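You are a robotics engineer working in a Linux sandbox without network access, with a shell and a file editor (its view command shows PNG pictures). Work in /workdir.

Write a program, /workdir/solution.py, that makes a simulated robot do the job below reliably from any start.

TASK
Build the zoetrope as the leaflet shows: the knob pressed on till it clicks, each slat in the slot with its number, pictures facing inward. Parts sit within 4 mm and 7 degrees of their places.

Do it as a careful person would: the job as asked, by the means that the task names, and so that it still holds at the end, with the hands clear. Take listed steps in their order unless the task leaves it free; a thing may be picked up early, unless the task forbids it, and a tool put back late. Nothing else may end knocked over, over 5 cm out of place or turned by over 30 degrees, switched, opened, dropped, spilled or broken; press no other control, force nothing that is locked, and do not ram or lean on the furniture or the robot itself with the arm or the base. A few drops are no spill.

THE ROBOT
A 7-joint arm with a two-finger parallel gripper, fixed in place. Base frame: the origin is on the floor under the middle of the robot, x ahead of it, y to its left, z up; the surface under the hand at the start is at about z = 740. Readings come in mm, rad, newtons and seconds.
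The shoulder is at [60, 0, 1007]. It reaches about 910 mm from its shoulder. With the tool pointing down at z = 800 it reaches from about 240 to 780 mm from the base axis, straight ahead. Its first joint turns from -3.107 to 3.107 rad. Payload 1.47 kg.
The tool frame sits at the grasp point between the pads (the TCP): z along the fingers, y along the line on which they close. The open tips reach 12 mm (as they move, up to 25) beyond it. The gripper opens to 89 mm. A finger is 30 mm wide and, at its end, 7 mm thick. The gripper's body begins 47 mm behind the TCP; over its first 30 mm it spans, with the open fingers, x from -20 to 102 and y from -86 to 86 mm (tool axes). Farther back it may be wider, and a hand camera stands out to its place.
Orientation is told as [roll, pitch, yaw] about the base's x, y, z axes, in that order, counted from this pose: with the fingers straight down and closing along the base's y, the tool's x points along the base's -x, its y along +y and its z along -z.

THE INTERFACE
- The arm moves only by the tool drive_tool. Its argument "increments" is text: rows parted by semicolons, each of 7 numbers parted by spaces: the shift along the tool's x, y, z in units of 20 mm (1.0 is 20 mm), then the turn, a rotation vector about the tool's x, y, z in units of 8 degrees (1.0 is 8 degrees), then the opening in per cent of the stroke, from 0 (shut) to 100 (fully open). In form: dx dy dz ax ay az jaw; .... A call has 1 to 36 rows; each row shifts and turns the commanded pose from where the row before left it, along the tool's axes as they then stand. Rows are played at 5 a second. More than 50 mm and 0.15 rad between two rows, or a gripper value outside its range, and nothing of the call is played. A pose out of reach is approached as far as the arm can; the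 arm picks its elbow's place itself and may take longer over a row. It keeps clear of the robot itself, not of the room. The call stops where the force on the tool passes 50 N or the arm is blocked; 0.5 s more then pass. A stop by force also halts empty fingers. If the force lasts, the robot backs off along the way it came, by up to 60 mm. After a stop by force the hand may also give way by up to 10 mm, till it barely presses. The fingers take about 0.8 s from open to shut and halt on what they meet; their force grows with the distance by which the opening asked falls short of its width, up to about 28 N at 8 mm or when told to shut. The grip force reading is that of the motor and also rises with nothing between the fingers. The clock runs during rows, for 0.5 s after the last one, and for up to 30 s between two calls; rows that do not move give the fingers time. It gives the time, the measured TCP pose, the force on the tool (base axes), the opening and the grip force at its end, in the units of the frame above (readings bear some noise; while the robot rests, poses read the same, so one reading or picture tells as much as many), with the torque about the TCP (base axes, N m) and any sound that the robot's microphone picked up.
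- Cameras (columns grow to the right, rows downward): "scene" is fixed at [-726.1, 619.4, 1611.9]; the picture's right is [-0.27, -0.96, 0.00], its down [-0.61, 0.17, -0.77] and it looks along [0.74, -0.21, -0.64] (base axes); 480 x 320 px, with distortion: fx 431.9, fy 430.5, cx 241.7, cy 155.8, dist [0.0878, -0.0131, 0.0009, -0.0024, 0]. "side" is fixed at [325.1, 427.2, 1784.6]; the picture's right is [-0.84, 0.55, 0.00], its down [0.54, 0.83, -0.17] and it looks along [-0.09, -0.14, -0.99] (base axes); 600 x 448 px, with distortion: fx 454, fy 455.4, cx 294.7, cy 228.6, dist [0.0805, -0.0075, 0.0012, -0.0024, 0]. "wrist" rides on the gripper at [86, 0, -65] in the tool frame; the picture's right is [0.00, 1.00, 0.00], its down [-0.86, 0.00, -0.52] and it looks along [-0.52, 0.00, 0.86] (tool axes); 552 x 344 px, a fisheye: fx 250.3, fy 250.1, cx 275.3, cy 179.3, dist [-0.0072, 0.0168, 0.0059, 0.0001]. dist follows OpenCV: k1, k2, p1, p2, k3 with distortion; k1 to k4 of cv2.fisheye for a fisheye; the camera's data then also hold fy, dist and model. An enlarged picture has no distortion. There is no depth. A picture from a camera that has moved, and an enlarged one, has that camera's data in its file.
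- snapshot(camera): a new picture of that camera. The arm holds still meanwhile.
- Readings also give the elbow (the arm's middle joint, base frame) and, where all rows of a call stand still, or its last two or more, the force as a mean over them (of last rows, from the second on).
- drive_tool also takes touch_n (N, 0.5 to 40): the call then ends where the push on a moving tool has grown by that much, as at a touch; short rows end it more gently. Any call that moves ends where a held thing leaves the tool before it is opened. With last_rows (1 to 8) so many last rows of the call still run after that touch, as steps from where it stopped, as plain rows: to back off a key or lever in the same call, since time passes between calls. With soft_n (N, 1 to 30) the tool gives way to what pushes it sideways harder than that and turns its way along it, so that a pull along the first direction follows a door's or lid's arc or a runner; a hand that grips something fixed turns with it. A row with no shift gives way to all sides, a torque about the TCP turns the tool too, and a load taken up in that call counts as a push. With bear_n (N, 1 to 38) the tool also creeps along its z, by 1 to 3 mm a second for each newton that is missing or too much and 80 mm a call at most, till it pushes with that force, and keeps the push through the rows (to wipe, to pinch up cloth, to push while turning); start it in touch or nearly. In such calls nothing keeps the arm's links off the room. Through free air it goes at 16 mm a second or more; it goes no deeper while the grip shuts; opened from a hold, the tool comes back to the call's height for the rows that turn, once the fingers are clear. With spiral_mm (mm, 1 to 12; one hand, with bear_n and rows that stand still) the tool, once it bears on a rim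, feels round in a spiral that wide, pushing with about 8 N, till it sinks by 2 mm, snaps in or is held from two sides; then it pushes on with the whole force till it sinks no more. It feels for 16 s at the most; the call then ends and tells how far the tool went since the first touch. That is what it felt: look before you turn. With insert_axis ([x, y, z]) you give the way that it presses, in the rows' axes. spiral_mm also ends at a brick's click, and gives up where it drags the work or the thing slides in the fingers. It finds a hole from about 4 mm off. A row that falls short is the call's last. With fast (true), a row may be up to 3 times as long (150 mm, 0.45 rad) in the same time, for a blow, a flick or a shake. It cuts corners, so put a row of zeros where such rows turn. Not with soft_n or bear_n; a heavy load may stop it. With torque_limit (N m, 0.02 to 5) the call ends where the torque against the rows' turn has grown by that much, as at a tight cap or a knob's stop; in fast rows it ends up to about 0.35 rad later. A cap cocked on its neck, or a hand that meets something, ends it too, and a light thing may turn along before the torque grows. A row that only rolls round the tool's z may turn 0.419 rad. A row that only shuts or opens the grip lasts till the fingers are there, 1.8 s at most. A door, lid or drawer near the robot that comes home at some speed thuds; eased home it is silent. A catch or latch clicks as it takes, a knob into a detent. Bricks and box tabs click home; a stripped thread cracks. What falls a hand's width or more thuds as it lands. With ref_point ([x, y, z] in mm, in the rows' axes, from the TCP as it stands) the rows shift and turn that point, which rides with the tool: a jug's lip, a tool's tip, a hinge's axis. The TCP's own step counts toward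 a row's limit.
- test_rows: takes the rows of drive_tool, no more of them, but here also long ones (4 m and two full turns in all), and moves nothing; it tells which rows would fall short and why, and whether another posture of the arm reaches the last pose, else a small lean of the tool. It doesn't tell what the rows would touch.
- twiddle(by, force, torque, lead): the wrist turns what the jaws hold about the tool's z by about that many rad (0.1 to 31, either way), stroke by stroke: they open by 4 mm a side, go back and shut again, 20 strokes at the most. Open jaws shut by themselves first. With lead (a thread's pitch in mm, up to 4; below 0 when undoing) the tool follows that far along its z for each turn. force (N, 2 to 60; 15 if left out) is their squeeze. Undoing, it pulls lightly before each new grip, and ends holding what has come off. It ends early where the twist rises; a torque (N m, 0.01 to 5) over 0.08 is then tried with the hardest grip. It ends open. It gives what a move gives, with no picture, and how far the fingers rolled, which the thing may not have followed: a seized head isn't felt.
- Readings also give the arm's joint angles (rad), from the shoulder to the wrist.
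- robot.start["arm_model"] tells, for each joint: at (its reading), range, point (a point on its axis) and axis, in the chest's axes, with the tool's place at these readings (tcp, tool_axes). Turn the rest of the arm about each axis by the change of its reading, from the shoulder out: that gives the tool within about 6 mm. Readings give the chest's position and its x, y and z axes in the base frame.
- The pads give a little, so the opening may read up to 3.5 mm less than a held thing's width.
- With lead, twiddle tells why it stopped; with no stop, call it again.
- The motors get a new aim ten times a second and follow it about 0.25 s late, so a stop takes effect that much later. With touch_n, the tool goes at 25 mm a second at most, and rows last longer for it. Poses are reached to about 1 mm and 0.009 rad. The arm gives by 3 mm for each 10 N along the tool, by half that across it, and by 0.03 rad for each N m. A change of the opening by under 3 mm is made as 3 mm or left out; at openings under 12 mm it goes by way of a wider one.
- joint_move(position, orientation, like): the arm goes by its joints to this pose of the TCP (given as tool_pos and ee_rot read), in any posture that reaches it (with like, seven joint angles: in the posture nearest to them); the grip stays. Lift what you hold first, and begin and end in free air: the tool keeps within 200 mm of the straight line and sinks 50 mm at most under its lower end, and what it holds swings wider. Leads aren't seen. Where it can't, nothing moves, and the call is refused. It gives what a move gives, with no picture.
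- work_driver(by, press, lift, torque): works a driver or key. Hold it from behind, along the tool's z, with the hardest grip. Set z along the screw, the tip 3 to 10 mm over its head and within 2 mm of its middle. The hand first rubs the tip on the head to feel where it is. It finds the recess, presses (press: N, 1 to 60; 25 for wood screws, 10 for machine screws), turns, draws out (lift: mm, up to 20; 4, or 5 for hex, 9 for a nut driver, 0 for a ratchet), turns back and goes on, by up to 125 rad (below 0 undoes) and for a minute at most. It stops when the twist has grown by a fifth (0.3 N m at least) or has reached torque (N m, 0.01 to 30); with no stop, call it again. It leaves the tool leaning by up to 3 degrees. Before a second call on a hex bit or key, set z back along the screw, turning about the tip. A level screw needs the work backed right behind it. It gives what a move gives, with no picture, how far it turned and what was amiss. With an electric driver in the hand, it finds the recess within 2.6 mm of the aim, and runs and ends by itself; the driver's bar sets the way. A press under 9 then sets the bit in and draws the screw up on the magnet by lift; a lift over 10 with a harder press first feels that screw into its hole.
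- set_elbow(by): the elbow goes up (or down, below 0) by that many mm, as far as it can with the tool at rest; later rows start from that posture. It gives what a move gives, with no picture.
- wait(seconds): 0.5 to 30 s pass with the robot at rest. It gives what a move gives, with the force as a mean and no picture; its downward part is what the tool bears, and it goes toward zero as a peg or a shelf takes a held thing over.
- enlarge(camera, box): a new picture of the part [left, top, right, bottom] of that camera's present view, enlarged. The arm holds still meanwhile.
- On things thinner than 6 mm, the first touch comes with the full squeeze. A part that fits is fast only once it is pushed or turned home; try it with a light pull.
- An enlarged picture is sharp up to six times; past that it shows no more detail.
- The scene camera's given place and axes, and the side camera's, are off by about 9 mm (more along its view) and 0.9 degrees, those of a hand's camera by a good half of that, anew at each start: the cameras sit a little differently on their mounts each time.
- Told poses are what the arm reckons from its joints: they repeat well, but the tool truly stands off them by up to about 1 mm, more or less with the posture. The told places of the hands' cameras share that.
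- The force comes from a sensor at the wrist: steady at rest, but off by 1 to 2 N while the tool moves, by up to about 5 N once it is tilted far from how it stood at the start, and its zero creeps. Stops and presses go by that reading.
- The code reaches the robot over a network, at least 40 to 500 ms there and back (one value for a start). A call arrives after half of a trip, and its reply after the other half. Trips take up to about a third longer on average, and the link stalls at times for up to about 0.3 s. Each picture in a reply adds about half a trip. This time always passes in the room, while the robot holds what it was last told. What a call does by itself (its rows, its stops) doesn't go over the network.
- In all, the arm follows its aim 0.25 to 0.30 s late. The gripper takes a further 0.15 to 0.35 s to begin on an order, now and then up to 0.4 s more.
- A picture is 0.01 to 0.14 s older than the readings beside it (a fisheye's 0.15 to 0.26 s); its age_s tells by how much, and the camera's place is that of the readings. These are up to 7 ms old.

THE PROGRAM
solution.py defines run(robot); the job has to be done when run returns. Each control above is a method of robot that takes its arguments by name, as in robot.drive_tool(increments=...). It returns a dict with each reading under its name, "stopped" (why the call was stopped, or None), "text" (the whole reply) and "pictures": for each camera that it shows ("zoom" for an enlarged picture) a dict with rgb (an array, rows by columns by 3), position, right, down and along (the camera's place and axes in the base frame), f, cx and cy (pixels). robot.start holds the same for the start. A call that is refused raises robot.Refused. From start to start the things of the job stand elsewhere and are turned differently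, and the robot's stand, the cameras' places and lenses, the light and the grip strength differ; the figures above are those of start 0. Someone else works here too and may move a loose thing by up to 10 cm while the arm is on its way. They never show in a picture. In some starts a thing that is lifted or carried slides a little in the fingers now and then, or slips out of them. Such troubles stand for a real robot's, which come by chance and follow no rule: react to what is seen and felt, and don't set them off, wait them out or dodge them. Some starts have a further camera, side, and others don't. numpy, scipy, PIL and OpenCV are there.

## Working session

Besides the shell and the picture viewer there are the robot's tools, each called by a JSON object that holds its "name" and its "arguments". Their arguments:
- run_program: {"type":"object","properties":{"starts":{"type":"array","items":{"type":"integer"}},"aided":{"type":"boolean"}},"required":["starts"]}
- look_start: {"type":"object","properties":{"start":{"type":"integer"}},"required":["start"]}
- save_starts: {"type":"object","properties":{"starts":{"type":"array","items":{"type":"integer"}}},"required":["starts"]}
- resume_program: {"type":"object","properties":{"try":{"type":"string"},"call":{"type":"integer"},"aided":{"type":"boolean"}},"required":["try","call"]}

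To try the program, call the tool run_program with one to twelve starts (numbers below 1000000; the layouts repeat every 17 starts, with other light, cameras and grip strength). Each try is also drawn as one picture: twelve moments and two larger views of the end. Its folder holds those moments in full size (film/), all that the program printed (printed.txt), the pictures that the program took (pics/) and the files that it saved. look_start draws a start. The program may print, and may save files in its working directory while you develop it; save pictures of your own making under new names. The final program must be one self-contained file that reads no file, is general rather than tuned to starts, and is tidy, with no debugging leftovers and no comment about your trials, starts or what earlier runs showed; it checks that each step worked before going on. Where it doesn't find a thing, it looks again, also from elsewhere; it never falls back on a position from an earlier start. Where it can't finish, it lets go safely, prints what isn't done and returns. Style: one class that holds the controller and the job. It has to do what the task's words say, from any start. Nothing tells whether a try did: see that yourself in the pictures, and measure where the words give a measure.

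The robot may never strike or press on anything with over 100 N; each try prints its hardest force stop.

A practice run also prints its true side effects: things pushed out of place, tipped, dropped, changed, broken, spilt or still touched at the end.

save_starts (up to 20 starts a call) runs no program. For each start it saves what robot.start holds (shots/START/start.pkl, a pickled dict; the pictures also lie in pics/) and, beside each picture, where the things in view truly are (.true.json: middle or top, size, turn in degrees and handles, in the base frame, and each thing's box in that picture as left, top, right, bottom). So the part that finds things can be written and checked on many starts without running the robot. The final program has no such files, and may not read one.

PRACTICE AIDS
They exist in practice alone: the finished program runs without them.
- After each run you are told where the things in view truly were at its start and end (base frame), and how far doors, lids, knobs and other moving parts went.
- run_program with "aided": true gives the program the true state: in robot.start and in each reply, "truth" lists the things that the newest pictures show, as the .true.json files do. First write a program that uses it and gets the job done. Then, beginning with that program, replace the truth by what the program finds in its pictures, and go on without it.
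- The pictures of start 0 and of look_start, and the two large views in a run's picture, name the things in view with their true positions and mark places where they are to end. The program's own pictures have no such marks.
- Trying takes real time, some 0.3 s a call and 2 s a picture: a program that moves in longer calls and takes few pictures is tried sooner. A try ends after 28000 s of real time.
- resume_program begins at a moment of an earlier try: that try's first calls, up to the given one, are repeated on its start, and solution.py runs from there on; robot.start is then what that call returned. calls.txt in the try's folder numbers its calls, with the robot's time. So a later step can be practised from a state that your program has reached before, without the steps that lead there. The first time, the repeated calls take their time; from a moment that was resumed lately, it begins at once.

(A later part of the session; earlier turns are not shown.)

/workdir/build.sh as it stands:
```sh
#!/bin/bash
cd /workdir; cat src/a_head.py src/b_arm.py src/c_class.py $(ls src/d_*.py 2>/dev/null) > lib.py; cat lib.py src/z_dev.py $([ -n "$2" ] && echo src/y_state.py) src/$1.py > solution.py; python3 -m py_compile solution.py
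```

```bash
cd /workdir && sed -n 1,480p src/d_job.py
```

```text
    def note(self, *words):
        pass

    # Finding the kit

    def survey(self, outward):
        stations = [carry(self.mat, [0, along, 0]) for along in (-285, -95, 95, 285)]
        if np.linalg.norm(stations[0] - self.tool[:3, 3]) > np.linalg.norm(stations[-1] - self.tool[:3, 3]):
            stations.reverse()
        return [self.look_from(station + outward * self.mat[:3, 0] + 380 * UP, station, 215) for station in stations]

    def find(self, names):
        """Looks the table over for these things, from other places while any is missing."""
        for name in names:
            self.things.pop(name, None)
        for outward in (-55, 55, -140):
            views = self.survey(outward)
            if len(names) > len(STACK):
                self.mat, self.mat_half = find_mat(views, self.things['base'][2, 3])
            missing = [name for name in names if name not in self.things]
            if 'turntable' in missing:
                self.find_turntable(views)
            if 'turntable' not in self.things:
                continue
            if any(name in SLATS for name in missing):
                self.find_slats(views, [name for name in SLATS if name in missing])
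            if any(name in SMALL_PARTS for name in missing):
                self.find_parts(views, [name for name in SMALL_PARTS if name in missing])
            if all(name in self.things for name in names):
                return
        raise Unfinished(f'not found: {[name for name in names if name not in self.things]}')

    def find_turntable(self, views):
        table = rough_turntable(views, self.mat, self.mat_half)
        if table is not None:
            self.things['turntable'] = table
            if not self.measure_loose_turntable():
                del self.things['turntable']

    def measure_loose_turntable(self):
        """Measures the turntable on the mat from above, and learns its numbers."""
        centre = self.things['turntable'][:3, 3]
        view = self.look_from(centre + 240 * UP, centre, 118)
        table = rough_turntable([view], self.mat, self.mat_half)
        if table is None:
            return False
        score, table = settle_turntable(view, table, self.mat[2, 3], self.band)
        self.note('turntable', table[:3, 3], bearing_of(table[:3, 0]) / DEGREE - 90, score, tilt_of(table) / DEGREE)
        self.things['turntable'] = table
        if score < .6 or not within(view, project(view, carry(table, np.vstack(pieces_of('turntable'))))).all():
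            return False
        if self.band is None:
            self.band, self.glyphs = number_band(view, table), table_glyphs(view, table)
        return True

    def above_holders(self, points, _view):
        return points[:, 2] > self.mat[2, 3] + 15

    def find_slats(self, views, names):
        """Looks at the face of every unknown slat and reads its number."""
        under = self.relief(8, without=SMALL_PARTS)
        places = [frame for score, frame in scan_slats(views, self.mat, self.mat_half)
                  if score > .2 and under(frame[None, :3, 3])[0] < self.mat[2, 3] + 5][:len(names) + 5]
        likely, spare = places[:len(names)], places[len(names):]
        self.things.update({f'unread {index}': frame for index, frame in enumerate(likely)})
        found = []
        while len(found) < len(names) and likely + spare:
            likely.sort(key=lambda frame: distance(frame, self.tool))
            frame = (likely or spare).pop(0)
            target = carry(frame, 14 * UP)
            view = self.look_from(target - 125 * frame[:3, 1] + 165 * UP, target, 56)
            score, frame = settle('slat', frame, [view], [2, 2, .01, .003, .003, .02],
                                  (span(26, 1.3), span(10, .8), [0]), self.above_holders)
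            likeness = [(slat_glyph(view, frame) * self.glyphs[SLATS.index(name)]).sum() for name in names]
            self.note('slat face', names[np.argmax(likeness)], frame[:3, 3], score, np.sort(likeness)[-2:])
            if score > .5 and max(likeness) > .7 and all(distance(frame, other) > 30 for other, _ in found):
                found.append((frame, likeness))
        self.things = {name: frame for name, frame in self.things.items() if not name.startswith('unread')}
        if found:
            for row, column in zip(*linear_sum_assignment([likeness for _, likeness in found], maximize=True)):
                self.things[names[column]] = found[row][0]
                self.things[HOLDERS[SLATS.index(names[column])]] = raised(found[row][0], (HOLDER[2] - SLAT[2]) / 2)

    def find_parts(self, views, names):
        """Gives each of the small parts the place that fits it best."""
        under, places = self.relief(5), []
        areas = [(raised(self.mat, 5), self.mat_half + [35, 90])]
        if len(names) == 1:
            areas += [(raised(self.things['turntable'], height + 7), np.full(2, 104)) for height in (FLOOR, RIM)]
        sightings = [(strength, place, view) for view, area in product(views, areas) for strength, place in standing_out(view, *area)]
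        for _, place, view in sorted(sightings, key=lambda sighting: -sighting[0]):
            if self.in_sight(place, view.frame[:3, 3], under) and all(np.linalg.norm(place - other) > 7 for other in places):
                places.append(place)
        finds = []
        for place, name in product(places[:24 if len(names) > 1 else 96], names):
            seen = [view for view in showing(views, place) if self.in_sight(place, view.frame[:3, 3], under)]
            if seen:
                score, frame = search_part(name, place, seen, self.floors(place)[::2])
                colours = [colour_fits(name, colour) for colour in colour_of(name, frame, seen)]
                finds.append((score * (.2 + .8 * np.mean(colours or [0])), name, frame))
        spots, table = [], {}
        for score, name, frame in sorted(finds, key=lambda find: -find[0]):
            if score > .3:
                near = [index for index, spot in enumerate(spots) if np.hypot(*(spot - frame[:3, 3])[:2]) < 14]
                if not near:
                    spots.append(frame[:3, 3])
                table.setdefault((near[0] if near else len(spots) - 1, name), (score, frame))
        scores = np.array([[table.get((spot, name), [0])[0] for name in names] for spot in range(len(spots))])
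        for spot, column in zip(*linear_sum_assignment(scores.reshape(-1, len(names)), maximize=True)):
            if scores[spot, column]:
                self.things[names[column]] = table[spot, names[column]][1]
                self.note('part', names[column], scores[spot, column], self.things[names[column]][:3, 3], tilt_of(self.things[names[column]]) / DEGREE, len(places))

    def evidence(self, view):
        """Per pixel: up to 1 where something colourless shows that is no known thing, below 0 where none can lie."""
        tool = view.told @ inverse(self.told_camera)
        hand = hand_points(self.opening)
        fingers = [carry(tool, hand[(hand[:, 2] > -50) & (side * hand[:, 1] > 0)]) for side in (-1, 1)]
        holders = [carry(self.things[name], corners_of(HOLDER)) for name in HOLDERS if name in self.things]
        margin = np.ones((int(5 * pixels_per_mm(view, self.mat[:3, 3])) | 1,) * 2)
        white = cv2.morphologyEx(np.uint8(view.rgb.min(2) > 150), cv2.MORPH_OPEN, margin) > 0
        known = cv2.dilate(np.uint8(silhouette(view, self.bodies([*HOLDERS, 'turntable']) + fingers)), margin) > 0
        known |= (cv2.dilate(np.uint8(silhouette(view, self.bodies(HOLDERS))), margin) > 0) & ~white
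        rows, columns = view.rgb.shape[:2]
        ground = on_level(view, grid(np.arange(rows), np.arange(columns))[:, ::-1], self.mat[2, 3])
        beyond = (np.abs(carry(inverse(self.mat), ground)[:, :2]) - self.mat_half).reshape(rows, columns, 2)
        weight = .8 * (beyond < 5).all(2) + .2 * (beyond < [40, 120]).all(2)
        plain = is_plain(view.rgb)
        new = weight * cv2.morphologyEx(np.uint8(plain & ~known), cv2.MORPH_OPEN, np.ones((3, 3)))
        hiding = (known | silhouette(view, holders)) & ~is_green(view.rgb)
        return new - 1.5 * (~plain & ~hiding)

    # Taking hold

    def measure_loose(self, name, views):
        """Measures a loose round thing in close pictures. Tells whether it is still there."""
        frame = self.things[name]
        if name == 'turntable':
            score, frame = settle(name, frame, views, [2, 2, .3, .003, .003, .02], (span(5), span(5), [0]))
        else:
            place = frame[:3, 3]
            if len(views) == 1:
                score, frame = best_of([search_part(name, place, views, [floor]) for floor in self.floors(place)])
            else:
                score, frame = search_part(name, place, views, place[2] - depth_of(name, frame[:3, :3]) + span(3, 1.5), 4.8)
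            if not any(colour_fits(name, colour) for colour in colour_of(name, frame, views)):
                score = 0
            if name != 'knob' and frame[2, 2] < 0:
                frame = turned(frame, [np.pi, 0, 0])
            upright = pose([*frame[:2, 3], self.floors(frame[:3, 3])[0] + depth_of(name, np.eye(3))])
            if tilt_of(frame) < 20 * DEGREE and distance(upright, frame) < 6:
                level_score, upright = settle(name, upright, views, [2, 2, .03, 1e-4, 1e-4, 1e-4], (span(3), span(3), [0]))
                if level_score > score - .06 > 0:
                    score, frame = level_score, upright
        last = support(name, frame, views[-1:], grid(span(1.5, .5), span(1.5, .5), [0])).max()
        self.note('loose', name, len(views), frame[:3, 3], tilt_of(frame) / DEGREE, score, last)
        if min(score, last) < .42:
            return False
        self.things[name] = frame
        return True

    def seat_of(self, name):
        """The height of a stacked thing's origin."""
        heights = [depth_of(other, np.eye(3)) + depth_of(other, FINGERS_DOWN) for other in STACK[:STACK.index(name)]]
        return self.things['base'][2, 3] + BOSS_TOP + sum(heights) + depth_of(name, np.eye(3))

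    def on_spindle(self, name, yaw, height=None):
        return pose([*self.things['base'][:2, 3], self.seat_of(name) if height is None else height], turn(yaw * UP))

    def front(self):
        """The direction of the drum's side that lies toward both the slats' holders and the robot."""
        field = np.mean([self.things[holder][:3, 3] for holder in HOLDERS], 0)
        toward_field, toward_robot = unit(([field, SHOULDER] - self.things['base'][:3, 3])[:, :2])
        return bearing_of(toward_field + .6 * toward_robot)

    def plan_placing(self, name, hold, under=None):
        """The best yaw for a held part on the spindle, with its cost; None if there is none."""
        tip = self.things['base'][2, 3] + SPINDLE_TOP + depth_of(name, np.eye(3))
        options = []
        for yaw in np.arange(24) * np.pi / 12:
            low, high = (self.on_spindle(name, yaw, height) @ inverse(hold) for height in (None, tip + HOVER))
            if reachable(low, 5) and reachable(high, 5):
                cost = .15 * abs(to_polar(high)[5] - to_polar(self.tool)[5]) + .1 * abs(to_polar(high)[5])
                if name == 'turntable':
                    cost += 2 * abs(wrap(yaw - self.front() - 30 * DEGREE))
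                if under:
                    cost += max(-self.clearance(raised(low, 15), hand_points(width_of(name) + GAP), under), 0) / 5
                options.append((cost, yaw))
        return min(options, default=None)

    def grasps(self, name, nudge):
        """The poses in which the fingers can shut on a round thing, that far off its middle, the best first."""
        frame, width = self.things[name], width_of(name)
        _, bottom, top = ROUND[name][0][-1]
        under, wide = self.relief(3, without=[name]), self.relief(10, without=SMALL_PARTS + [name])
        points = hand_points(width + GAP, width)
        sides = [frame] if name in ('knob', 'turntable') else [frame, turned(frame, [np.pi, 0, 0])]
        line = np.outer(np.linspace(max(bottom, -top), top, 9), UP)
        aside = 11 if name == 'knob' and frame[2, 2] < -.7 else 8
        headings = np.arange(0, 360, 30 if name == 'turntable' else 10) * DEGREE
        leans = np.r_[-176 if name == 'knob' else -72:0:8, 0:33:4, 40:97 if name == 'knob' else 40:8] * DEGREE
        now, options = to_polar(self.tool), []
        for side, heading, lean in product(sides, headings, leans):
            rise = bearing_of(side[2, :2]) if tilt_of(side) > DEGREE and name != 'turntable' else 0
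            aimed = side @ tool_pose((0, 0, 0), rise + heading, lean)
            if aimed[2, 2] > -np.cos(52 * DEGREE):
                continue
            deepest = aimed @ pose([np.clip(22 * aimed[2, 0] + nudge, -aside, aside), 0, top + 5 - fingertips(width)])
            tool = self.back_off(deepest, points, under, top + 6.5)
            if tool is not None and reachable(tool, 3) and reachable(raised(tool, 40), 3):
                touch = carry(inverse(tool) @ side, line)
                covered = np.mean((abs(touch[:, 0]) < 14) & (touch[:, 2] < fingertips(width) - .5))
                crowded = self.clearance(raised(tool, 12), hand_points(width + GAP + 8), under) < 4
                hidden = not self.in_sight(frame[:3, 3], carry(raised(tool, 40), self.told_camera[:3, 3]), wide)
                cost = (4 * (1 - covered) + abs(lean) + 4 * max(abs(lean) - MOST_LEAN, 0) + 3 * (abs(lean) > MOST_LEAN)
                        + .5 * (np.pi - tilt_of(tool)) + abs(tool[2, 1]) + crowded + .4 * hidden
                        + .25 * abs(to_polar(tool)[5] - now[5]) + .05 * abs(to_polar(tool)[5]))
                options.append((cost, tool, side, lean))
        return sorted(options, key=lambda option: option[0])

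    def plan_grasp(self, name):
        """The best grasp that also gets a thing onto the spindle, or else upright: the tool's pose and the thing's."""
        for nudges in ([0], [-8, 8]):
            options = []
            for cost, tool, side, lean in [grasp for nudge in nudges for grasp in self.grasps(name, nudge)[:40]]:
                placing = self.plan_placing(name, inverse(tool) @ side) if abs(lean) < MOST_LEAN else (0, None)
                if placing:
                    options.append((cost + placing[0], tool, side))
            if options:
                cost, tool, side = min(options, key=lambda option: option[0])
                self.note('grasp', name, cost, nudges, to_polar(tool)[[0, 2]], to_polar(tool)[3:] / DEGREE)
                return tool, side
        raise Unfinished(f'no way to take the {name}')

    def take(self, name, tool, frame, feel=0.):
        """Comes down on a thing from above, shuts the fingers and lifts it. It may feel for the ground on the way."""
        opening, way = self.opening, pad_way(tool)
        self.drive([withdrawn(tool, self.tool[2, 3] - tool[2, 3])], rest=1)
        down = self.descend(tool[2, 3] + 2 * feel, 4, 5, slack=2.5, way=way)
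        if down and (not feel or self.descend(tool[2, 3] - feel, 1, 3, slack=2 * feel + 1, way=way)):
            self.set_opening(0)
            hold = between_pads(inverse(reading_pose(self.reading)) @ frame, name)
            self.note('shut', name, self.reading['opening'], self.reading['finger_force'], self.reading['wrist_force'])
            if -4.5 < self.reading['opening'] - width_of(name, hold) < 2.5:
                self.held, self.hold = name, hold
                self.drive([withdrawn(self.tool, LIFT)], pace=12, rest=1)
                return True
            self.set_opening(opening)
        self.drive([withdrawn(self.tool, 40)])
        return False

    def approach(self, name):
        """Measures a round thing from above and again from the hand's place over it. Gives the grasp, if it is there."""
        centre, self.opening = self.things[name][:3, 3], width_of(name) + GAP
        if apart(self.things[name], self.things['base']) < 3:
            tool, frame = self.plan_grasp(name)
            self.travel(withdrawn(tool, 40))
            return tool, frame
        views = [] if name == 'turntable' else [self.look_from(centre + 175 * UP, centre, 45)]
        if not (self.measure_loose(name, views) if views else self.measure_loose_turntable()):
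            return None
        tool, frame = self.plan_grasp(name)
        for _ in range(3):
            self.travel(withdrawn(tool, 40))
            view = self.look(frame[:3, 3], 105 if name == 'turntable' else 45)
            if not self.in_sight(frame[:3, 3], view.frame[:3, 3], self.relief(8, without=SMALL_PARTS + [name])):
                return tool, frame
            views.append(view)
            if not self.measure_loose(name, views):
                return None
            tool, frame = self.plan_grasp(name)
            shift, spin = offset_between(self.tool, withdrawn(tool, 40))
            if np.linalg.norm(shift) < 15 and np.linalg.norm(spin) < .3:
                return tool, frame
        self.travel(withdrawn(tool, 40))
        return tool, frame

    def pick_round(self, name):
        for _ in range(5):
            self.mind_posture()
            grasp = self.approach(name)
            if grasp is None:
                self.find([name])
            elif self.take(name, *grasp):
                return
        raise Unfinished(f'the {name} could not be taken')

    def let_go(self, opening, rise):
        if self.held:
            self.things[self.held] = self.tool @ self.hold
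        self.held = None
        self.set_opening(opening)
        self.drive([raised(self.tool, rise)], pace=20, rest=3)

    # The stack

    def measure_hold(self, view):
        """Measures how a round thing sits in the fingers."""
        name, tool = self.held, reading_pose(self.reading)
        yaw = bearing_of(self.hold[1, :2]) - np.pi / 2
        square = pose(rotation=turn((round(yaw * 6 / np.pi) * np.pi / 6 if name == 'turntable' else yaw) * UP))
        frame = tool @ self.hold @ square
        spin = .01 if name == 'turntable' else 1e-4

        def off_pads(points, _view):
            return np.abs(np.abs(carry(inverse(frame), points)[:, 1]) - width_of(name) / 2) > 1.5

        score, found = settle(name, frame, [view], [1, 1, 1, .001, .001, spin], ([0], span(2, .5), span(1)), off_pads)
        first = score
        for slip in np.array([0, -8, 8, -18, 18]) * DEGREE:
            other = settle(name, turned(frame, [0, slip, 0]), [view], [1, 1, 1, .002, .1, spin],
                           (span(6), span(1.5, .75), span(9)), off_pads)
            if other[0] > score + .04:
                score, found = other
        hold = inverse(tool) @ found @ inverse(square)
        self.note('hold', name, first, score, (hold[:3, 3] - self.hold[:3, 3]), turn_vector(hold[:3, :3] @ self.hold[:3, :3].T) / DEGREE)
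        if score > .5:
            self.hold = hold

    def measure_spindle(self, view):
        base = self.things['base']
        score, found = settle('base', base, [view], [1, 1, .001, 1e-5, 1e-5, 1e-5], (span(1, .5), span(1, .5), [0]),
                              lambda points, _: points[:, 2] > base[2, 3] + SPINDLE_TOP - 12)
        self.note('spindle', score, found[:3, 3] - base[:3, 3])
        if score > .5 and distance(found, base) < 1.5:
            self.things['base'] = found

    def twist_down(self, height):
        """Works a part that binds down the spindle, turning it to and fro."""
        axis = self.things['base']
        for touch in (12, 18, 26, 34):
            drops = np.arange(self.tool[2, 3] - height, 0, -2)[::-1]
            twists = np.resize([0, 5, 0, -5], len(drops))[::-1] * DEGREE
            frames = [turned(raised(axis, -drop), twist * UP) @ inverse(axis) @ self.tool for drop, twist in zip(drops, twists)]
            finished = self.drive(frames, touch_n=touch)
            self.note('twist', touch, self.tool[2, 3] - height)
            if finished or self.tool[2, 3] < height + 3:
                return

    def thread(self, name):
        """Puts the held part on the spindle and lets it go."""
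        foot = depth_of(name, np.eye(3))
        tip = self.things['base'][2, 3] + SPINDLE_TOP + foot
        _, yaw = self.plan_placing(name, self.hold, self.relief(3, without=['base']))

        def at(height):
            return self.on_spindle(name, yaw, height) @ inverse(self.hold)

        def threaded():
            return self.tool[2, 3] < at(tip - 4)[2, 3]

        for _ in range(4):
            self.travel(at(tip + HOVER))
            if name == 'turntable':
                view = self.look(carry(self.tool, [35, 0, 30]), 75)
            else:
                view = self.look(self.on_spindle(name, yaw, tip + HOVER / 2 - 2)[:3, 3], 46)
                self.measure_spindle(view)
            self.measure_hold(view)
            self.drive([at(tip + HOVER), at(tip + 10)], pace=20, rest=3)
            self.descend(at(tip - 7)[2, 3], 1.5, 6)
            if not threaded():
                self.drive(rest=3, bear_n=10, spiral_mm=4, insert_axis=(-self.tool[2, :3]).tolist())
                self.tool = reading_pose(self.reading)
                self.note('spiral', self.tool[2, 3] - at(tip)[2, 3], self.reading['text'].split('\n')[-1])
            if threaded():
                break
            self.drive([raised(self.tool, at(tip + HOVER)[2, 3] - self.tool[2, 3])], pace=10)
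        else:
            raise Unfinished(f'the {name} does not go onto the spindle')
        lowest, points = at(self.seat_of(name)), hand_points(width_of(name) + 6, width_of(name))
        lowest = raised(lowest, max(2.5 - self.clearance(lowest, points, self.relief(2)), 0) + .5)
        if self.tool[2, 3] > lowest[2, 3] and not self.descend(lowest[2, 3], 3, 10, slack=3):
            self.twist_down(lowest[2, 3])
        self.note('down', name, self.tool[2, 3] - lowest[2, 3], (self.tool @ self.hold)[2, 3] - self.seat_of(name), self.reading['wrist_force'])
        self.let_go(width_of(name) + 6, tip - foot + 45 - self.tool[2, 3])

    def press_knob(self):
        """Presses the knob with the shut fingertips till it clicks."""
        top = carry(self.things['knob'], depth_of('knob', FINGERS_DOWN) * UP)
        outward = bearing_of(top - SHOULDER)
        options = [fingertips_on(top, outward, lean * DEGREE) for lean in range(0, 40, 5)]
        tool = next(tool for tool in options if reachable(raised(tool, 30), 3))
        self.opening = 0
        for _ in range(3):
            self.travel(raised(tool, 30))
            zero = np.array(self.reading['wrist_force'])
            self.descend(tool[2, 3] - 10, 3, 4)
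            heard = ''
            for force in (15, 23, 31, 38, 38, 44):
                push = np.array(self.reading['wrist_force']) - zero
                eased = pose(np.clip(.13 * push, -2, 2) * [1, 1, 0]) @ self.tool
                if force > 38:
                    self.drive([raised(eased, -.3 * (force - push[2]))], pace=1, rest=4)
                else:
                    self.drive([eased], rest=6, bear_n=force, insert_axis=(-self.tool[2, :3]).tolist())
                self.note('press', force, reading_pose(self.reading)[:3, 3] - tool[:3, 3], self.reading['wrist_force'], self.reading['stopped'])
                heard += self.reading['text']
                clicked = 'snap' in heard or 'click' in heard
                if clicked:
                    break
            self.drive([raised(self.tool, 35)], pace=10, rest=3)
            self.tool = reading_pose(self.reading)
            if clicked:
                return
        raise Unfinished('the knob does not click')

    def height_on_spindle(self, name):
        """How far over its seat a part sits on the spindle; None if it is not there."""
        seat, tip = self.on_spindle(name, 0), self.things['base'][2, 3] + SPINDLE_TOP
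        if name == 'turntable':
            view = self.look(seat[:3, 3], 115)
            seat = turn_to_numbers(view, seat, self.band)
        else:
            view = self.look(np.r_[seat[:2, 3], (seat[2, 3] + 2 * tip) / 3], 52)
        spread = [.2, .2, 2, .005, .005, .02 if name == 'turntable' else 1e-4]
        score, frame = settle(name, seat, [view], spread, (span(1), span(1), span(1.5, .75)))
        for height in np.arange(12, tip - seat[2, 3] + 15, 20):
            above = settle(name, raised(seat, height), [view], spread, ([0], [0], span(10, .7)))
            if above[0] > score + .1:
                score, frame = above
        self.note('seated', name, score, frame[:3, 3] - seat[:3, 3], tilt_of(frame) / DEGREE)
        if score < .45:
            return None
        self.things[name] = frame
        return frame[2, 3] - seat[2, 3]

    def lean_of_hold(self):
        """The tool's lean at which the held part stands upright."""
        return np.arctan2(self.hold[0, 2], -self.hold[2, 2])

    def free_spots(self, room):
        """Spots of the mat with that much room round them, well away from the spindle, the nearest first."""
        spots = carry(self.mat, grid(*(span(size - 50, 15) for size in self.mat_half), [0]))
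        spots = [spot for spot in spots[self.relief(room)(spots) < self.mat[2, 3] + 1]
                 if np.linalg.norm(spot - self.things['base'][:3, 3]) > ELBOW_ROOM + 20
                 and 330 < np.hypot(*(spot - SHOULDER)[:2]) < 640]
        return sorted(spots, key=lambda spot: np.linalg.norm(spot - self.tool[:3, 3]))

    def set_down(self, name):
        """Sets the held part upright on a free spot of the mat."""
        under, points = self.relief(3), hand_points(width_of(name) + 8, width_of(name))
        leans = set(np.clip(self.lean_of_hold(), np.arange(-30, -17, 4) * DEGREE, np.arange(54, 35, -6) * DEGREE))
        options = []
        for spot in self.free_spots(48)[:16]:
            for heading, lean in product(np.arange(24) * np.pi / 12, leans):
                tool = tool_pose(spot, heading, lean) @ pose(-self.hold[:3, 3])
                rest = depth_of(name, (tool @ self.hold)[:3, :3]) + .5
                fall = max(1.5 - self.clearance(raised(tool, rest), points, under), 0)
                tool = raised(tool, rest + fall)
                if reachable(tool, 5) and reachable(raised(tool, 40), 5):
                    cost = fall / 20 + tilt_of(tool @ self.hold) + .05 * abs(to_polar(tool)[5] - to_polar(self.tool)[5])
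                    options.append((cost, fall, tool))
        if not options:
            raise Unfinished(f'no free spot to stand the {name} on')
        _, fall, tool = min(options, key=lambda option: option[0])
        self.note('set down', name, fall, tilt_of(tool @ self.hold) / DEGREE, tool[:3, 3])
        self.travel(raised(tool, 30))
        self.descend(tool[2, 3], 2.5, 4)
        self.let_go(width_of(name) + 8, 40)

    def make_room(self):
        """Moves the parts away that the turntable would hang over."""
        for name in STACK[STACK.index('turntable') + 1:]:
            for _ in range(3):
                if apart(self.things[name], self.things['base']) < ELBOW_ROOM - 8:
                    try:
                        self.pick_round(name)
                        self.set_down(name)
                    except Dropped:
                        self.find([name])

    def stack(self, name):
        """Gets a part onto the spindle, standing it upright first where it has to."""
        for _ in range(8):
            if name == 'turntable':
                self.make_room()
            try:
                self.pick_round(name)
```

```bash
cd /workdir && sed -n 481,946p src/d_job.py
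```

```text
                if abs(self.lean_of_hold()) > MOST_LEAN:
                    self.set_down(name)
                    continue
                self.thread(name)
            except Dropped:
                self.note('DROPPED', name, self.tool[:3, 3])
                del self.things[name]
                self.opening = width_of(name) + 6
                tip = carry(self.things['base'], SPINDLE_TOP * UP)
                self.look_from(tip + 100 * UP - 80 * level(bearing_of(tip - SHOULDER)), tip - 40 * UP, 60)
            height = self.height_on_spindle(name)
            if height is None:
                self.find([name])
            elif height < 12:
                return
        raise Unfinished(f'the {name} is not on the spindle')

    # The slats

    def slot(self, name, spin=0.):
        """A slat's pose in its slot, if the drum were turned by that much."""
        yaw = bearing_of(self.things['turntable'][:3, 0]) + spin
        return self.on_spindle('turntable', yaw) @ slot_frame(SLATS.index(name) + 1)

    def plan_slat(self, name, spin=0.):
        """A grip, and how far to tip the slat where it stands, so that it and its slot are in reach; else None."""
        frame, slot, options = self.things[name], self.slot(name, spin), []
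        tips = [0] + [tip for tip in span(12, 3) * DEGREE if tip and abs(frame[2, 1] + tip) < 6.1 * DEGREE]
        for side, lean, tip in product((0, np.pi), np.arange(0, 25, 6) * DEGREE, tips):
            grip = slat_grip(side, lean)
            start, end = leaned(frame, tip) @ grip, slot @ grip
            if all(reachable(tool, 4) for tool in (withdrawn(start, SLAT_RISE), start, end, raised(end, SLAT_HOVER))):
                swing = abs(to_polar(start)[5] - to_polar(end)[5]) + abs(to_polar(start)[5] - to_polar(self.tool)[5])
                tight = not reachable(withdrawn(start, SLAT_RISE), 10)
                options.append((10 * lean + 40 * abs(tip) + .2 * swing + 2.5 * tight, (grip, tip)))
        return min(options, key=lambda option: option[0], default=(0, None))[1]

    def measure_turntable(self, view):
        """Measures the turntable on the spindle by the slots that no slat hides."""
        table = turn_to_numbers(view, self.on_spindle('turntable', 0), self.band)
        slats = [table @ slot_frame(SLATS.index(name) + 1) for name in self.done if name in SLATS]
        hidden = np.zeros(view.rgb.shape[:2], np.uint8)
        for slat in slats + ([self.tool @ self.hold] if self.held else []):
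            corners = project(view, carry(slat, grid(span(21, 42), span(3, 6), span(40, 66) + 14)))
            cv2.fillConvexPoly(hidden, cv2.convexHull(np.rint(corners).astype(np.int32)), 1)

        def shown(points, _view):
            columns, rows = np.clip(np.rint(project(view, points)), 0, np.array(hidden.shape[::-1]) - 1).astype(int).T
            return (hidden[rows, columns] == 0) & (np.hypot(*(points - table[:3, 3])[:, :2].T) > 30)

        score, table = settle('turntable', table, [view], [1, 1, .01, 1e-4, 1e-4, .01], (span(2), span(2), [0]), shown)
        self.note('table', score, table[:3, 3] - self.things['turntable'][:3, 3], wrap(bearing_of(table[:3, 0]) - bearing_of(self.things['turntable'][:3, 0])) / DEGREE)
        if score > .3:
            self.things['turntable'] = table
            self.things['base'][:2, 3] = table[:2, 3]
            self.things.update({name: self.slot(name) for name in SLATS if name in self.done})
        return score > .3

    def look_at_drum(self):
        centre = self.things['turntable'][:3, 3]
        view = self.look_from(centre + 270 * UP, centre + 30 * UP, 112)
        self.measure_turntable(view)
        return view

    def off_front(self, name, spin=0.):
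        return abs(wrap(bearing_of(self.slot(name, spin)[:3, 1]) - self.front()))

    def bring_slot_round(self, name):
        """Turns the drum by a seated slat till this slot, with the next ones, lies at its front."""
        waiting = [name] + [other for other in SLAT_ORDER if other not in self.done and other != name][:2]

        def merit(angle):
            offsets = [self.off_front(other, angle) for other in waiting]
            count = ([offset < 40 * DEGREE for offset in offsets] + [False]).index(False)
            return count - max(offsets[:count], default=0)

        for _ in range(4):
            if self.off_front(name) < 50 * DEGREE and self.plan_slat(name):
                return
            spins = sorted(span(180, 5) * DEGREE, key=merit, reverse=True)
            wanted = next((spin for spin in spins[:24] if self.plan_slat(name, spin)), 0)
            if not wanted:
                return
            arcs = []
            for handle, side, total in product(SLATS, (0, np.pi), (wanted, wanted - np.sign(wanted) * 2 * np.pi)):
                if handle not in self.done or abs(total) > 220 * DEGREE:
                    continue
                arc, count = [], int(abs(total) / (5 * DEGREE)) + 2
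                for angle in np.linspace(0, total, count):
                    tool = self.slot(handle, angle) @ slat_grip(side, 0)
                    if not reachable(raised(tool, 45), 4):
                        break
                    arc.append(tool)
                if len(arc) > 1:
                    swing = abs(to_polar(arc[0])[5] - to_polar(self.tool)[5])
                    arcs.append((count - len(arc) + count / 20 + swing / 5, arc))
            if not arcs:
                break
            arc = min(arcs, key=lambda option: option[0])[1]
            self.note('turn', wanted / DEGREE, len(arc) * 5)
            self.mind_posture()
            self.opening = 2 * SLAT_OPENING
            self.travel(raised(arc[0], 45))
            if self.descend(arc[0][2, 3], 5, 4):
                self.set_opening(0)
                self.drive(arc[1:], rest=3)
                self.note('turned', self.reading['wrist_force'], self.reading['stopped'])
                self.things['turntable'] = self.tool @ inverse(arc[0]) @ self.things['turntable']
            self.let_go(SLAT_OPENING, 45)
            self.look_at_drum()

    def stands_in(self, name, seat):
        """Looks at a slot from the side that a slat's picture would face. Measures the slat if it stands there."""
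        target = carry(seat, 8 * UP)
        view = self.look_from(target - 125 * seat[:3, 1] + 170 * UP, target, 58)

        def above_slot(points, _view):
            return points[:, 2] > seat[2, 3] - 26

        _, frame = settle_standing(seat, view, (span(6, .75), span(1, .5), np.arange(-2, 12, .7)), above_slot)
        frame = fit('slat', frame, [view], [1, .05, .3, .003, .05, .01], (1, .7, .5), above_slot)
        score = support('slat', frame, [view], keep=above_slot)[0]
        number = slat_glyph(view, frame)
        astray = [other for other in SLATS if other == name or not self.is_standing(other)]
        likeness, seen = best_of([((number * self.glyphs[SLATS.index(other)]).sum(), other) for other in astray])
        self.note('stands', name, seen, score, likeness, (inverse(seat) @ frame)[:3, 3], turn_vector((inverse(seat) @ frame)[:3, :3]) / DEGREE)
        if min(score, likeness) < .5:
            return False
        self.things[name], self.things[seen] = self.things[seen], frame  # Two fallen slats may have been mixed up.
        return True

    def free_seats(self, name):
        """The poses in which a slat can stand in a holder that no other slat is in, facing either way."""
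        others = [self.things[other] for other in SLATS if other != name and other in self.things]
        return [turned(raised(self.things[holder], (SLAT[2] - HOLDER[2]) / 2), facing * UP)
                for holder, facing in product(HOLDERS, (0, np.pi))
                if all(apart(self.things[holder], other) > 35 for other in others)]

    def look_round(self, target, height, radius):
        """Pictures of a place from four sides, the side of the drum left out."""
        base = self.things['base'][:3, 3]
        open_side = bearing_of(target - base if np.linalg.norm(target - base) < 190 else SHOULDER - target)
        return [self.look_from(target + height * (UP + .5 * level(open_side + angle * DEGREE)), target, radius)
                for angle in (-120, -40, 40, 120)]

    def measure_fallen(self, name, views):
        """Finds a slat in any pose in these pictures. Tells how well it fits."""
        self.things.pop(name, None)
        evidence, fits = [self.evidence(view) for view in views], []
        for seed in range(9):
            cover, rough = search_slat(views, evidence, self.mat[2, 3], seed)
            if cover < .1:
                break
            frame = fit('slat', turn_right_way(rough, views), views, [3, 3, 3, .1, .1, .1], (3, 2, 1.5, 1))
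            frame = fit('slat', turn_right_way(frame, views), views, [2, 2, 2, .05, .05, .05], (1.5, 1, .7, .5))
            fits.append((support('slat', frame, showing(views, frame[:3, 3]))[0], frame))
            if seed % 3 == 2:
                if best_of(fits)[0] > .4:
                    break
                for view, signs in zip(views, evidence):
                    signs[silhouette(view, [carry(rough, corners_of(SLAT + 16))]) & (signs > 0)] = 0
        if not fits:
            return 0
        score, frame = best_of(fits)
        corners = carry(frame, corners_of(SLAT * [1, 0, 1]))
        floor = self.floors(frame[:3, 3])[0] + SLAT[1] / 2
        if np.abs(corners[:, 2] - floor).max() < 3:
            frame = pose([*frame[:2, 3], floor], turn(np.cross(frame[:3, 1], np.sign(frame[2, 1]) * UP)) @ frame[:3, :3])
        self.things[name] = frame
        self.note('fallen', name, cover, [round(float(f[0]), 2) for f in fits], self.things[name][:3, 3], tilt_of(self.things[name]) / DEGREE, self.things[name][2, :2])
        return score

    def find_slat(self, name):
        """Looks for a slat in the slots near the place where it was last, then round that place, then all over."""
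        last = self.things[name]
        for seat in [self.slot(name)] + self.free_seats(name):
            if apart(seat, last) < 45 and seat[:3, 1] @ last[:3, 1] > .5 and self.stands_in(name, seat):
                return
        del self.things[name]
        place = np.r_[last[:2, 3], self.mat[2, 3]]
        for outward in (None, -55, 55):
            if self.measure_fallen(name, self.survey(outward) if outward else self.look_round(place, 290, 150)) > .15:
                if self.measure_fallen(name, self.look_round(self.things[name][:3, 3], 190, 70)) > .4:
                    return
        self.things[name] = last
        raise Unfinished(f'{name} is not in sight')

    def way_out(self, frame):
        """The level shift that takes a slat out from under the turntable."""
        table = self.things['turntable']
        points = carry(frame, pieces_of('slat')[0]) - table[:3, 3]
        nearest = np.hypot(*points[points[:, 2] < FLOOR - 5, :2].T).min(initial=np.inf)
        return pose(max(106 - nearest, 0) * level(bearing_of(frame[:3, 3] - table[:3, 3])))

    def edge_grips(self, frame, under, rough=False):
        """The tool's poses in which it can take a fallen slat by its long edges, each after its cost.

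        Rough grips, good for laying it elsewhere, may also take it by its ends or askew.
        """
        ways = [(frame, SLAT[0])] + [(turned(frame, [0, np.pi / 2, 0]), SLAT[2])] * rough
        ways += [(levelled(across, width), width) for across, width in ways if rough and .05 < abs(across[2, 0]) < .38]
        way_out, grips = self.way_out(frame), []
        for rank, (across, width) in enumerate(ways):
            length, points = SLAT[0] + SLAT[2] - width, hand_points(opening_for(width), width)
            tips, line = points[:, 2] > fingertips(width) - 12, np.outer(span(length / 2, .5), UP)
            for side, slant, share, offset in product((-1, 1), span(170, 10) * DEGREE, (.375, .15, -.15, -.375), (-10, 0, 10)):
                tool = across @ edge_grip(width, side, slant, share * length, offset)
                if tool[2, 2] > -np.cos(MOST_SLANT) or not (reachable(tool, 4) and reachable(withdrawn(tool, 50), 4)):
                    continue
                placed = carry(tool, points)
                tool = raised(tool, max((under(placed) - placed[:, 2] + 4 * ~tips).max(), 0))
                x, _, z = carry(inverse(tool) @ across, line).T
                contact = np.sum((abs(x) < 15) & (abs(z - fingertips(width) + 9) < 9)) / 2
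                if contact > 2.2 and z.min() > -35 and self.clearance(raised(way_out @ tool, LIFT), points, under) > 4:
                    grips.append((3 / contact + (np.pi - tilt_of(tool)) ** 2 + .8 * abs(share) + .4 * rank, tool))
        return grips

    def plan_move(self, frame, grips, goals, under, fall):
        """The best grip and goal for moving a fallen slat, letting it go no higher than that; None if there is none."""
        options = []
        for (cost, tool), goal in product(grips, goals):
            end = goal @ inverse(frame) @ tool
            if end[2, 2] < -np.cos(MOST_SLANT):
                options.append((cost + (np.pi - tilt_of(end)) ** 2 + distance(tool, end) / 600, tool, end))
        for _, tool, end in sorted(options, key=lambda option: option[0]):
            if reachable(end, 5) and reachable(raised(end, 60), 5):
                width = width_of('slat', inverse(tool) @ frame)
                lack = max((1 if fall else 6) - self.clearance(end, hand_points(opening_for(width), width), under), 0)
                if lack <= fall:
                    return tool, raised(end, lack) @ inverse(tool) @ frame
        return None

    def stand(self, name, seat):
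        """Stands the slat that is held by its edges in a holder."""
        holder = raised(seat, (HOLDER[2] - SLAT[2]) / 2)
        self.travel(raised(seat @ inverse(self.hold), 32))
        view, tool = self.look(carry(seat, 4 * UP), 62), reading_pose(self.reading)
        hold = self.hold
        score, frame = best_of([settle('slat', turned(tool @ hold, [droop, 0, 0]), [view], [.5, 1.5, 1.5, .05, .003, .003],
                                       (span(1), span(6), span(6))) for droop in span(12, 6) * DEGREE])
        self.note('edge hold', score, (inverse(tool @ hold) @ frame)[:3, 3], turn_vector((inverse(tool @ hold) @ frame)[:3, :3]) / DEGREE)
        if score > .5:
            self.hold = inverse(tool) @ frame
        score, found = settle('holder', holder, [view], [1, 1, .001, 1e-4, 1e-4, .005], (span(1.5, .5), span(1.5, .5), [0]))
        self.note('holder', score, (inverse(holder) @ found)[:3, 3])
        if score > .5 and distance(found, holder) < 3:
            seat = found @ inverse(holder) @ seat
        for miss in sorted(grid(span(1.5, 1.5), span(3, 1.5), [0]), key=lambda miss: np.hypot(1.5 * miss[0], miss[1])):
            end = seat @ pose(miss) @ inverse(self.hold)
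            self.drive([raised(self.tool, end[2, 3] + 21 - self.tool[2, 3]), raised(end, 21)], pace=10, rest=3)
            if self.descend(end[2, 3] + 1, 1.2, 4, slack=5, tries=2):
                break
        self.note('stood', miss, self.tool[2, 3] - end[2, 3])

    def drag(self, name, under):
        """Draws a lying slat with the shut fingertips to where there is room beside its edges."""
        frame, snug = self.things[name], self.relief(0, without=[name])
        skin, shut = carry(frame, pieces_of('slat')[0]), hand_points(0)
        grip = tool_pose(np.r_[frame[:2, 3], self.mat[2, 3]], bearing_of(frame[:3, 2])) @ pose(-fingertips(SLAT[0]) * UP)
        touches = [fingertips_on(carry(frame, height * UP) + SLAT[1] / 2 * UP, heading, lean * DEGREE)
                   for lean, height, heading in product((0, 22, 40), (0, 14, -14, 28, -28), np.arange(12) * np.pi / 6)]
        touches = [tool for tool in touches if self.clearance(tool, shut, under) > 0]

        def fouling(move):
            return np.sum(snug(carry(move, skin)) > skin[:, 2] + 3)

        for x, y, spin in sorted(grid(span(96, 8), span(96, 8), span(90, 15) * DEGREE), key=lambda move: np.hypot(*move[:2]) + 30 * abs(move[2])):
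            path = [pose(frame[:3, 3] + [share * x, share * y, 0], turn(share * spin * UP)) @ pose(-frame[:3, 3])
                    for share in np.linspace(0, 1, 7)]
            if (snug(carry(path[-1], skin)).max() > self.mat[2, 3] + 1 or np.hypot(x, y) + 30 * abs(spin) < 10
                    or self.clearance(path[-1] @ grip, hand_points(SLAT[0] + 2 * GAP), under) < -2
                    or max(map(fouling, path)) > fouling(path[0]) + 2):
                continue
            for tool in touches:
                leads = distance(path[-1] @ tool, tool) + 1 > max(60 * abs(spin), np.hypot(x, y) + 20 * abs(spin))
                if leads and all(reachable(raised(move @ tool, 25), 10) and self.clearance(move @ tool, shut, under) > 0 for move in path):
                    self.note('drag', name, x, y, spin / DEGREE, tilt_of(tool) / DEGREE)
                    self.opening = 0
                    self.travel(raised(tool, 25))
                    self.descend(tool[2, 3] - 5, 1.5, 3)
                    self.drive([move @ self.tool for move in path[1:]], pace=3, bear_n=5, insert_axis=(-self.tool[2, :3]).tolist())
                    self.drive([raised(self.tool, 50)], pace=20, rest=3)
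                    self.tool = reading_pose(self.reading)
                    self.things[name] = path[-1] @ frame
                    return
        raise Unfinished(f'{name} lies where the fingers cannot take it')

    def plan_laying(self, frame, seats, under):
        """A grip and a place in the open for a fallen slat, from which it can be stood up; None if there is none."""
        grips = self.edge_grips(frame, under, rough=True)
        for fall, spot, side, face in product((5, 22), self.free_spots(55)[::5], (0, np.pi), (-np.pi / 2, np.pi / 2)):
            flat = turned(pose(spot + SLAT[1] / 2 * UP, turn((bearing_of(spot - SHOULDER) + side) * UP)), [face, 0, 0])
            plan = self.plan_move(frame, grips, [flat], under, fall)
            if plan and self.plan_move(flat, self.edge_grips(flat, under), seats, under, 0):
                return plan
        return None

    def rescue(self, name):
        """Stands a fallen slat in a holder or, where the arm can't yet, gets it out into the open."""
        frame, seats, under = self.things[name], self.free_seats(name), self.relief(3, without=[name])
        standing = self.plan_move(frame, self.edge_grips(frame, under), seats, under, 0)
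        plan = standing or self.plan_laying(frame, seats, under)
        if not plan:
            self.drag(name, under)
            return
        tool, goal = plan
        self.note('rescue', name, width_of(name, inverse(tool) @ frame), standing is not None, to_polar(tool)[3:] / DEGREE, to_polar(goal @ inverse(frame) @ tool)[3:] / DEGREE, goal[:3, 3])
        self.mind_posture()
        self.opening = opening = opening_for(width_of(name, inverse(tool) @ frame))
        self.travel(withdrawn(tool, 50))
        if self.take(name, tool, frame, feel=2.5):
            self.drive([self.way_out(frame) @ self.tool], pace=10, rest=0)
            if standing:
                self.stand(name, goal)
            else:
                self.travel(raised(goal @ inverse(self.hold), 30))
                self.descend(self.tool[2, 3] - 30, 2, 3)
            self.let_go(opening, 60)

    def pick_slat(self, name):
        """Takes a standing slat by its upper end. Tells whether it has it."""
        plan = self.plan_slat(name)
        if not plan:
            raise Unfinished(f'{name} and its slot are not both in reach')
        (grip, tip), frame = plan, self.things[name]
        self.mind_posture()
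        self.opening = SLAT_OPENING + 6 + 2 * SLAT[2] * abs(tip)
        self.travel(withdrawn(leaned(frame, tip) @ grip, SLAT_RISE))
        view = self.look(carry(frame, 18 * UP), 48)
        score, found = settle_standing(frame, view, (span(1.5, .5), span(.5, .5), [0]), lambda points, _: points[:, 2] > frame[2, 3] - 25)
        self.note('slat', name, score, carry(inverse(frame) @ found, 40 * UP)[:2])
        if score > .35:
            frame = self.things[name] = found
        return self.take(name, leaned(frame, tip) @ grip, frame)

    def insert(self, name):
        """Puts the held slat into its slot and lets it go. Tells whether it surely went to the bottom."""
        taken = self.hold
        for along in (0, 0, 2, -2, 4, -4):
            self.travel(raised(self.slot(name) @ pose([0, SLAT_ASIDE, 0]) @ inverse(self.hold), SLAT_HOVER))
            tool = reading_pose(self.reading)
            view = self.look(carry(tool @ taken, [np.sign(taken[0, 0]) * SLAT[0] / 2, 0, 6]), 38)
            self.hold = inverse(tool) @ settle_hanging(tool @ taken, view)
            self.note('hold', name, (inverse(taken) @ self.hold)[:3, 3], np.sign(taken[0, 0]))
            self.measure_turntable(self.look(self.things['turntable'][:3, 3], 118))
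            seated = self.slot(name) @ pose([along, 0, 0]) @ inverse(self.hold)
            self.travel(raised(seated, SLAT_HOVER))
            self.drive([raised(seated, SLAT_HOVER - 8)], rest=0)
            self.descend(seated[2, 3] + 16, 5, 5)
            self.descend(seated[2, 3] - 3, 1.1, 4, slack=4.5, tries=3)
            height = reading_pose(self.reading)[2, 3]
            self.note('in', name, height - seated[2, 3], height - (self.slot(name) @ inverse(taken))[2, 3])
            if height < seated[2, 3] + 7.5:
                sure = height < (self.slot(name) @ inverse(taken))[2, 3] + 2
                self.let_go(SLAT_OPENING, SLAT_RISE)
                return sure and self.shows_in_slot(name, self.look(carry(self.slot(name), 18 * UP), 48))
            self.drive([raised(self.tool, seated[2, 3] + SLAT_HOVER - self.tool[2, 3])], pace=10)
        raise Unfinished(f'{name} does not go into its slot')

    def shows_in_slot(self, name, view):
        """Whether a picture from above shows a slat standing in this slot."""
        slot = self.slot(name)
        score, frame = settle_standing(slot, view, (span(3, .75), span(1, .5), span(2)), lambda points, _: points[:, 2] > slot[2, 3] - 22)
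        self.note('shows', name, score)
        return score > .33

    def is_home(self, name):
        """Whether a slat, as last measured, stands at the bottom of its slot."""
        step = inverse(self.slot(name)) @ self.things[name]
        return np.hypot(*step[:2, 3]) < 9 and step[2, 3] < 2 and step[1, 1] > .98 and step[0, 0] > .998

    def is_standing(self, name):
        """Whether a slat, as last measured, stands in a holder or in the drum."""
        frame = self.things[name]
        return tilt_of(frame) < 12 * DEGREE and (apart(frame, self.things['base']) < SLOT_EDGES[-1]
                                                 or any(apart(frame, self.things[holder]) < 9 for holder in HOLDERS))

    def place_slat(self, name):
        if not self.is_standing(name):
            self.find_slat(name)
        for _ in range(10):
            try:
                if self.is_standing(name):
                    self.bring_slot_round(name)
                    if self.pick_slat(name) and self.insert(name):
                        break
                else:
                    self.rescue(name)
            except Dropped:
                self.note('DROPPED', name, self.tool[:3, 3])
                self.opening = SLAT_OPENING
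            if apart(self.things[name], self.things['base']) < 170:
                self.look_at_drum()
            self.find_slat(name)
            if self.is_home(name):
                break
        else:
            raise Unfinished(f'{name} is not in its slot')
        self.things[name] = self.slot(name)
        self.done.append(name)

    def inspect(self):
        """Looks the drum over, and takes a slat off the list of done things if it isn't in its slot after all."""
        view = self.look_at_drum()
        for name in [name for name in self.done if name in SLATS and not self.shows_in_slot(name, view)]:
            self.look_at_drum()
            if not (self.stands_in(name, self.slot(name)) and self.is_home(name)):
                self.done.remove(name)

    def put_down(self):
        """Empties the hand: a slat goes into a holder, another thing onto the mat, or else down where it is."""
        name = self.held
        if not name:
            return
        with suppress(Unfinished, Dropped):
            if name in ROUND:
                self.set_down(name)
                return
            ends = [(seat, seat @ inverse(self.hold)) for seat in self.free_seats(name)]
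            seats = [seat for seat, end in ends if end[2, 2] < -np.cos(MOST_SLANT) and reachable(raised(end, 32), 5)]
            if seats:
                self.stand(name, min(seats, key=lambda seat: distance(seat, self.tool)))
        with suppress(Dropped):
            if self.held:
                self.descend(self.mat[2, 3], 3, 3)
        self.let_go(opening_for(width_of(name, self.hold)), 60)

    # The job

    def build(self):
        self.find_mat_roughly()
        self.take_posture()
        if not (self.calibrate() or self.calibrate()):
            raise Unfinished('the base could not be measured')
        self.find(STACK + SLATS)
        for name in STACK:
            self.stack(name)
            if name == 'knob':
                self.press_knob()
            self.done.append(name)
        self.look_at_drum()
        for _ in range(3):
            for name in [name for name in SLAT_ORDER if name not in self.done]:
                try:
                    self.place_slat(name)
                except Unfinished as problem:
                    print(f'Left for later: {problem}')
                    self.note('POSTPONED', problem)
                    self.put_down()
            self.inspect()
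            if len(self.done) == len(STACK + SLATS):
                return

    def work(self):
        """Does the job, and leaves the hand empty and clear of it however far it got."""
        try:
            self.build()
        except (Unfinished, self.robot.Refused) as problem:
            print(f'Stopped: {problem}')
            self.note('STOPPED', problem)
        if self.mat is not None:
            with suppress(self.robot.Refused):
                self.put_down()
                self.drive([raised(self.tool, max(self.mat[2, 3] + 220 - self.tool[2, 3], 0))])
        missing = [name for name in STACK + SLAT_ORDER if name not in self.done]
        print(f'Not done: {", ".join(missing)}' if missing else 'The zoetrope is built.')
```

```bash
cd /workdir && ./build.sh x_full && rm -rf src_bak_4 && cp -r src src_bak_4
```

```text
(no output)
```

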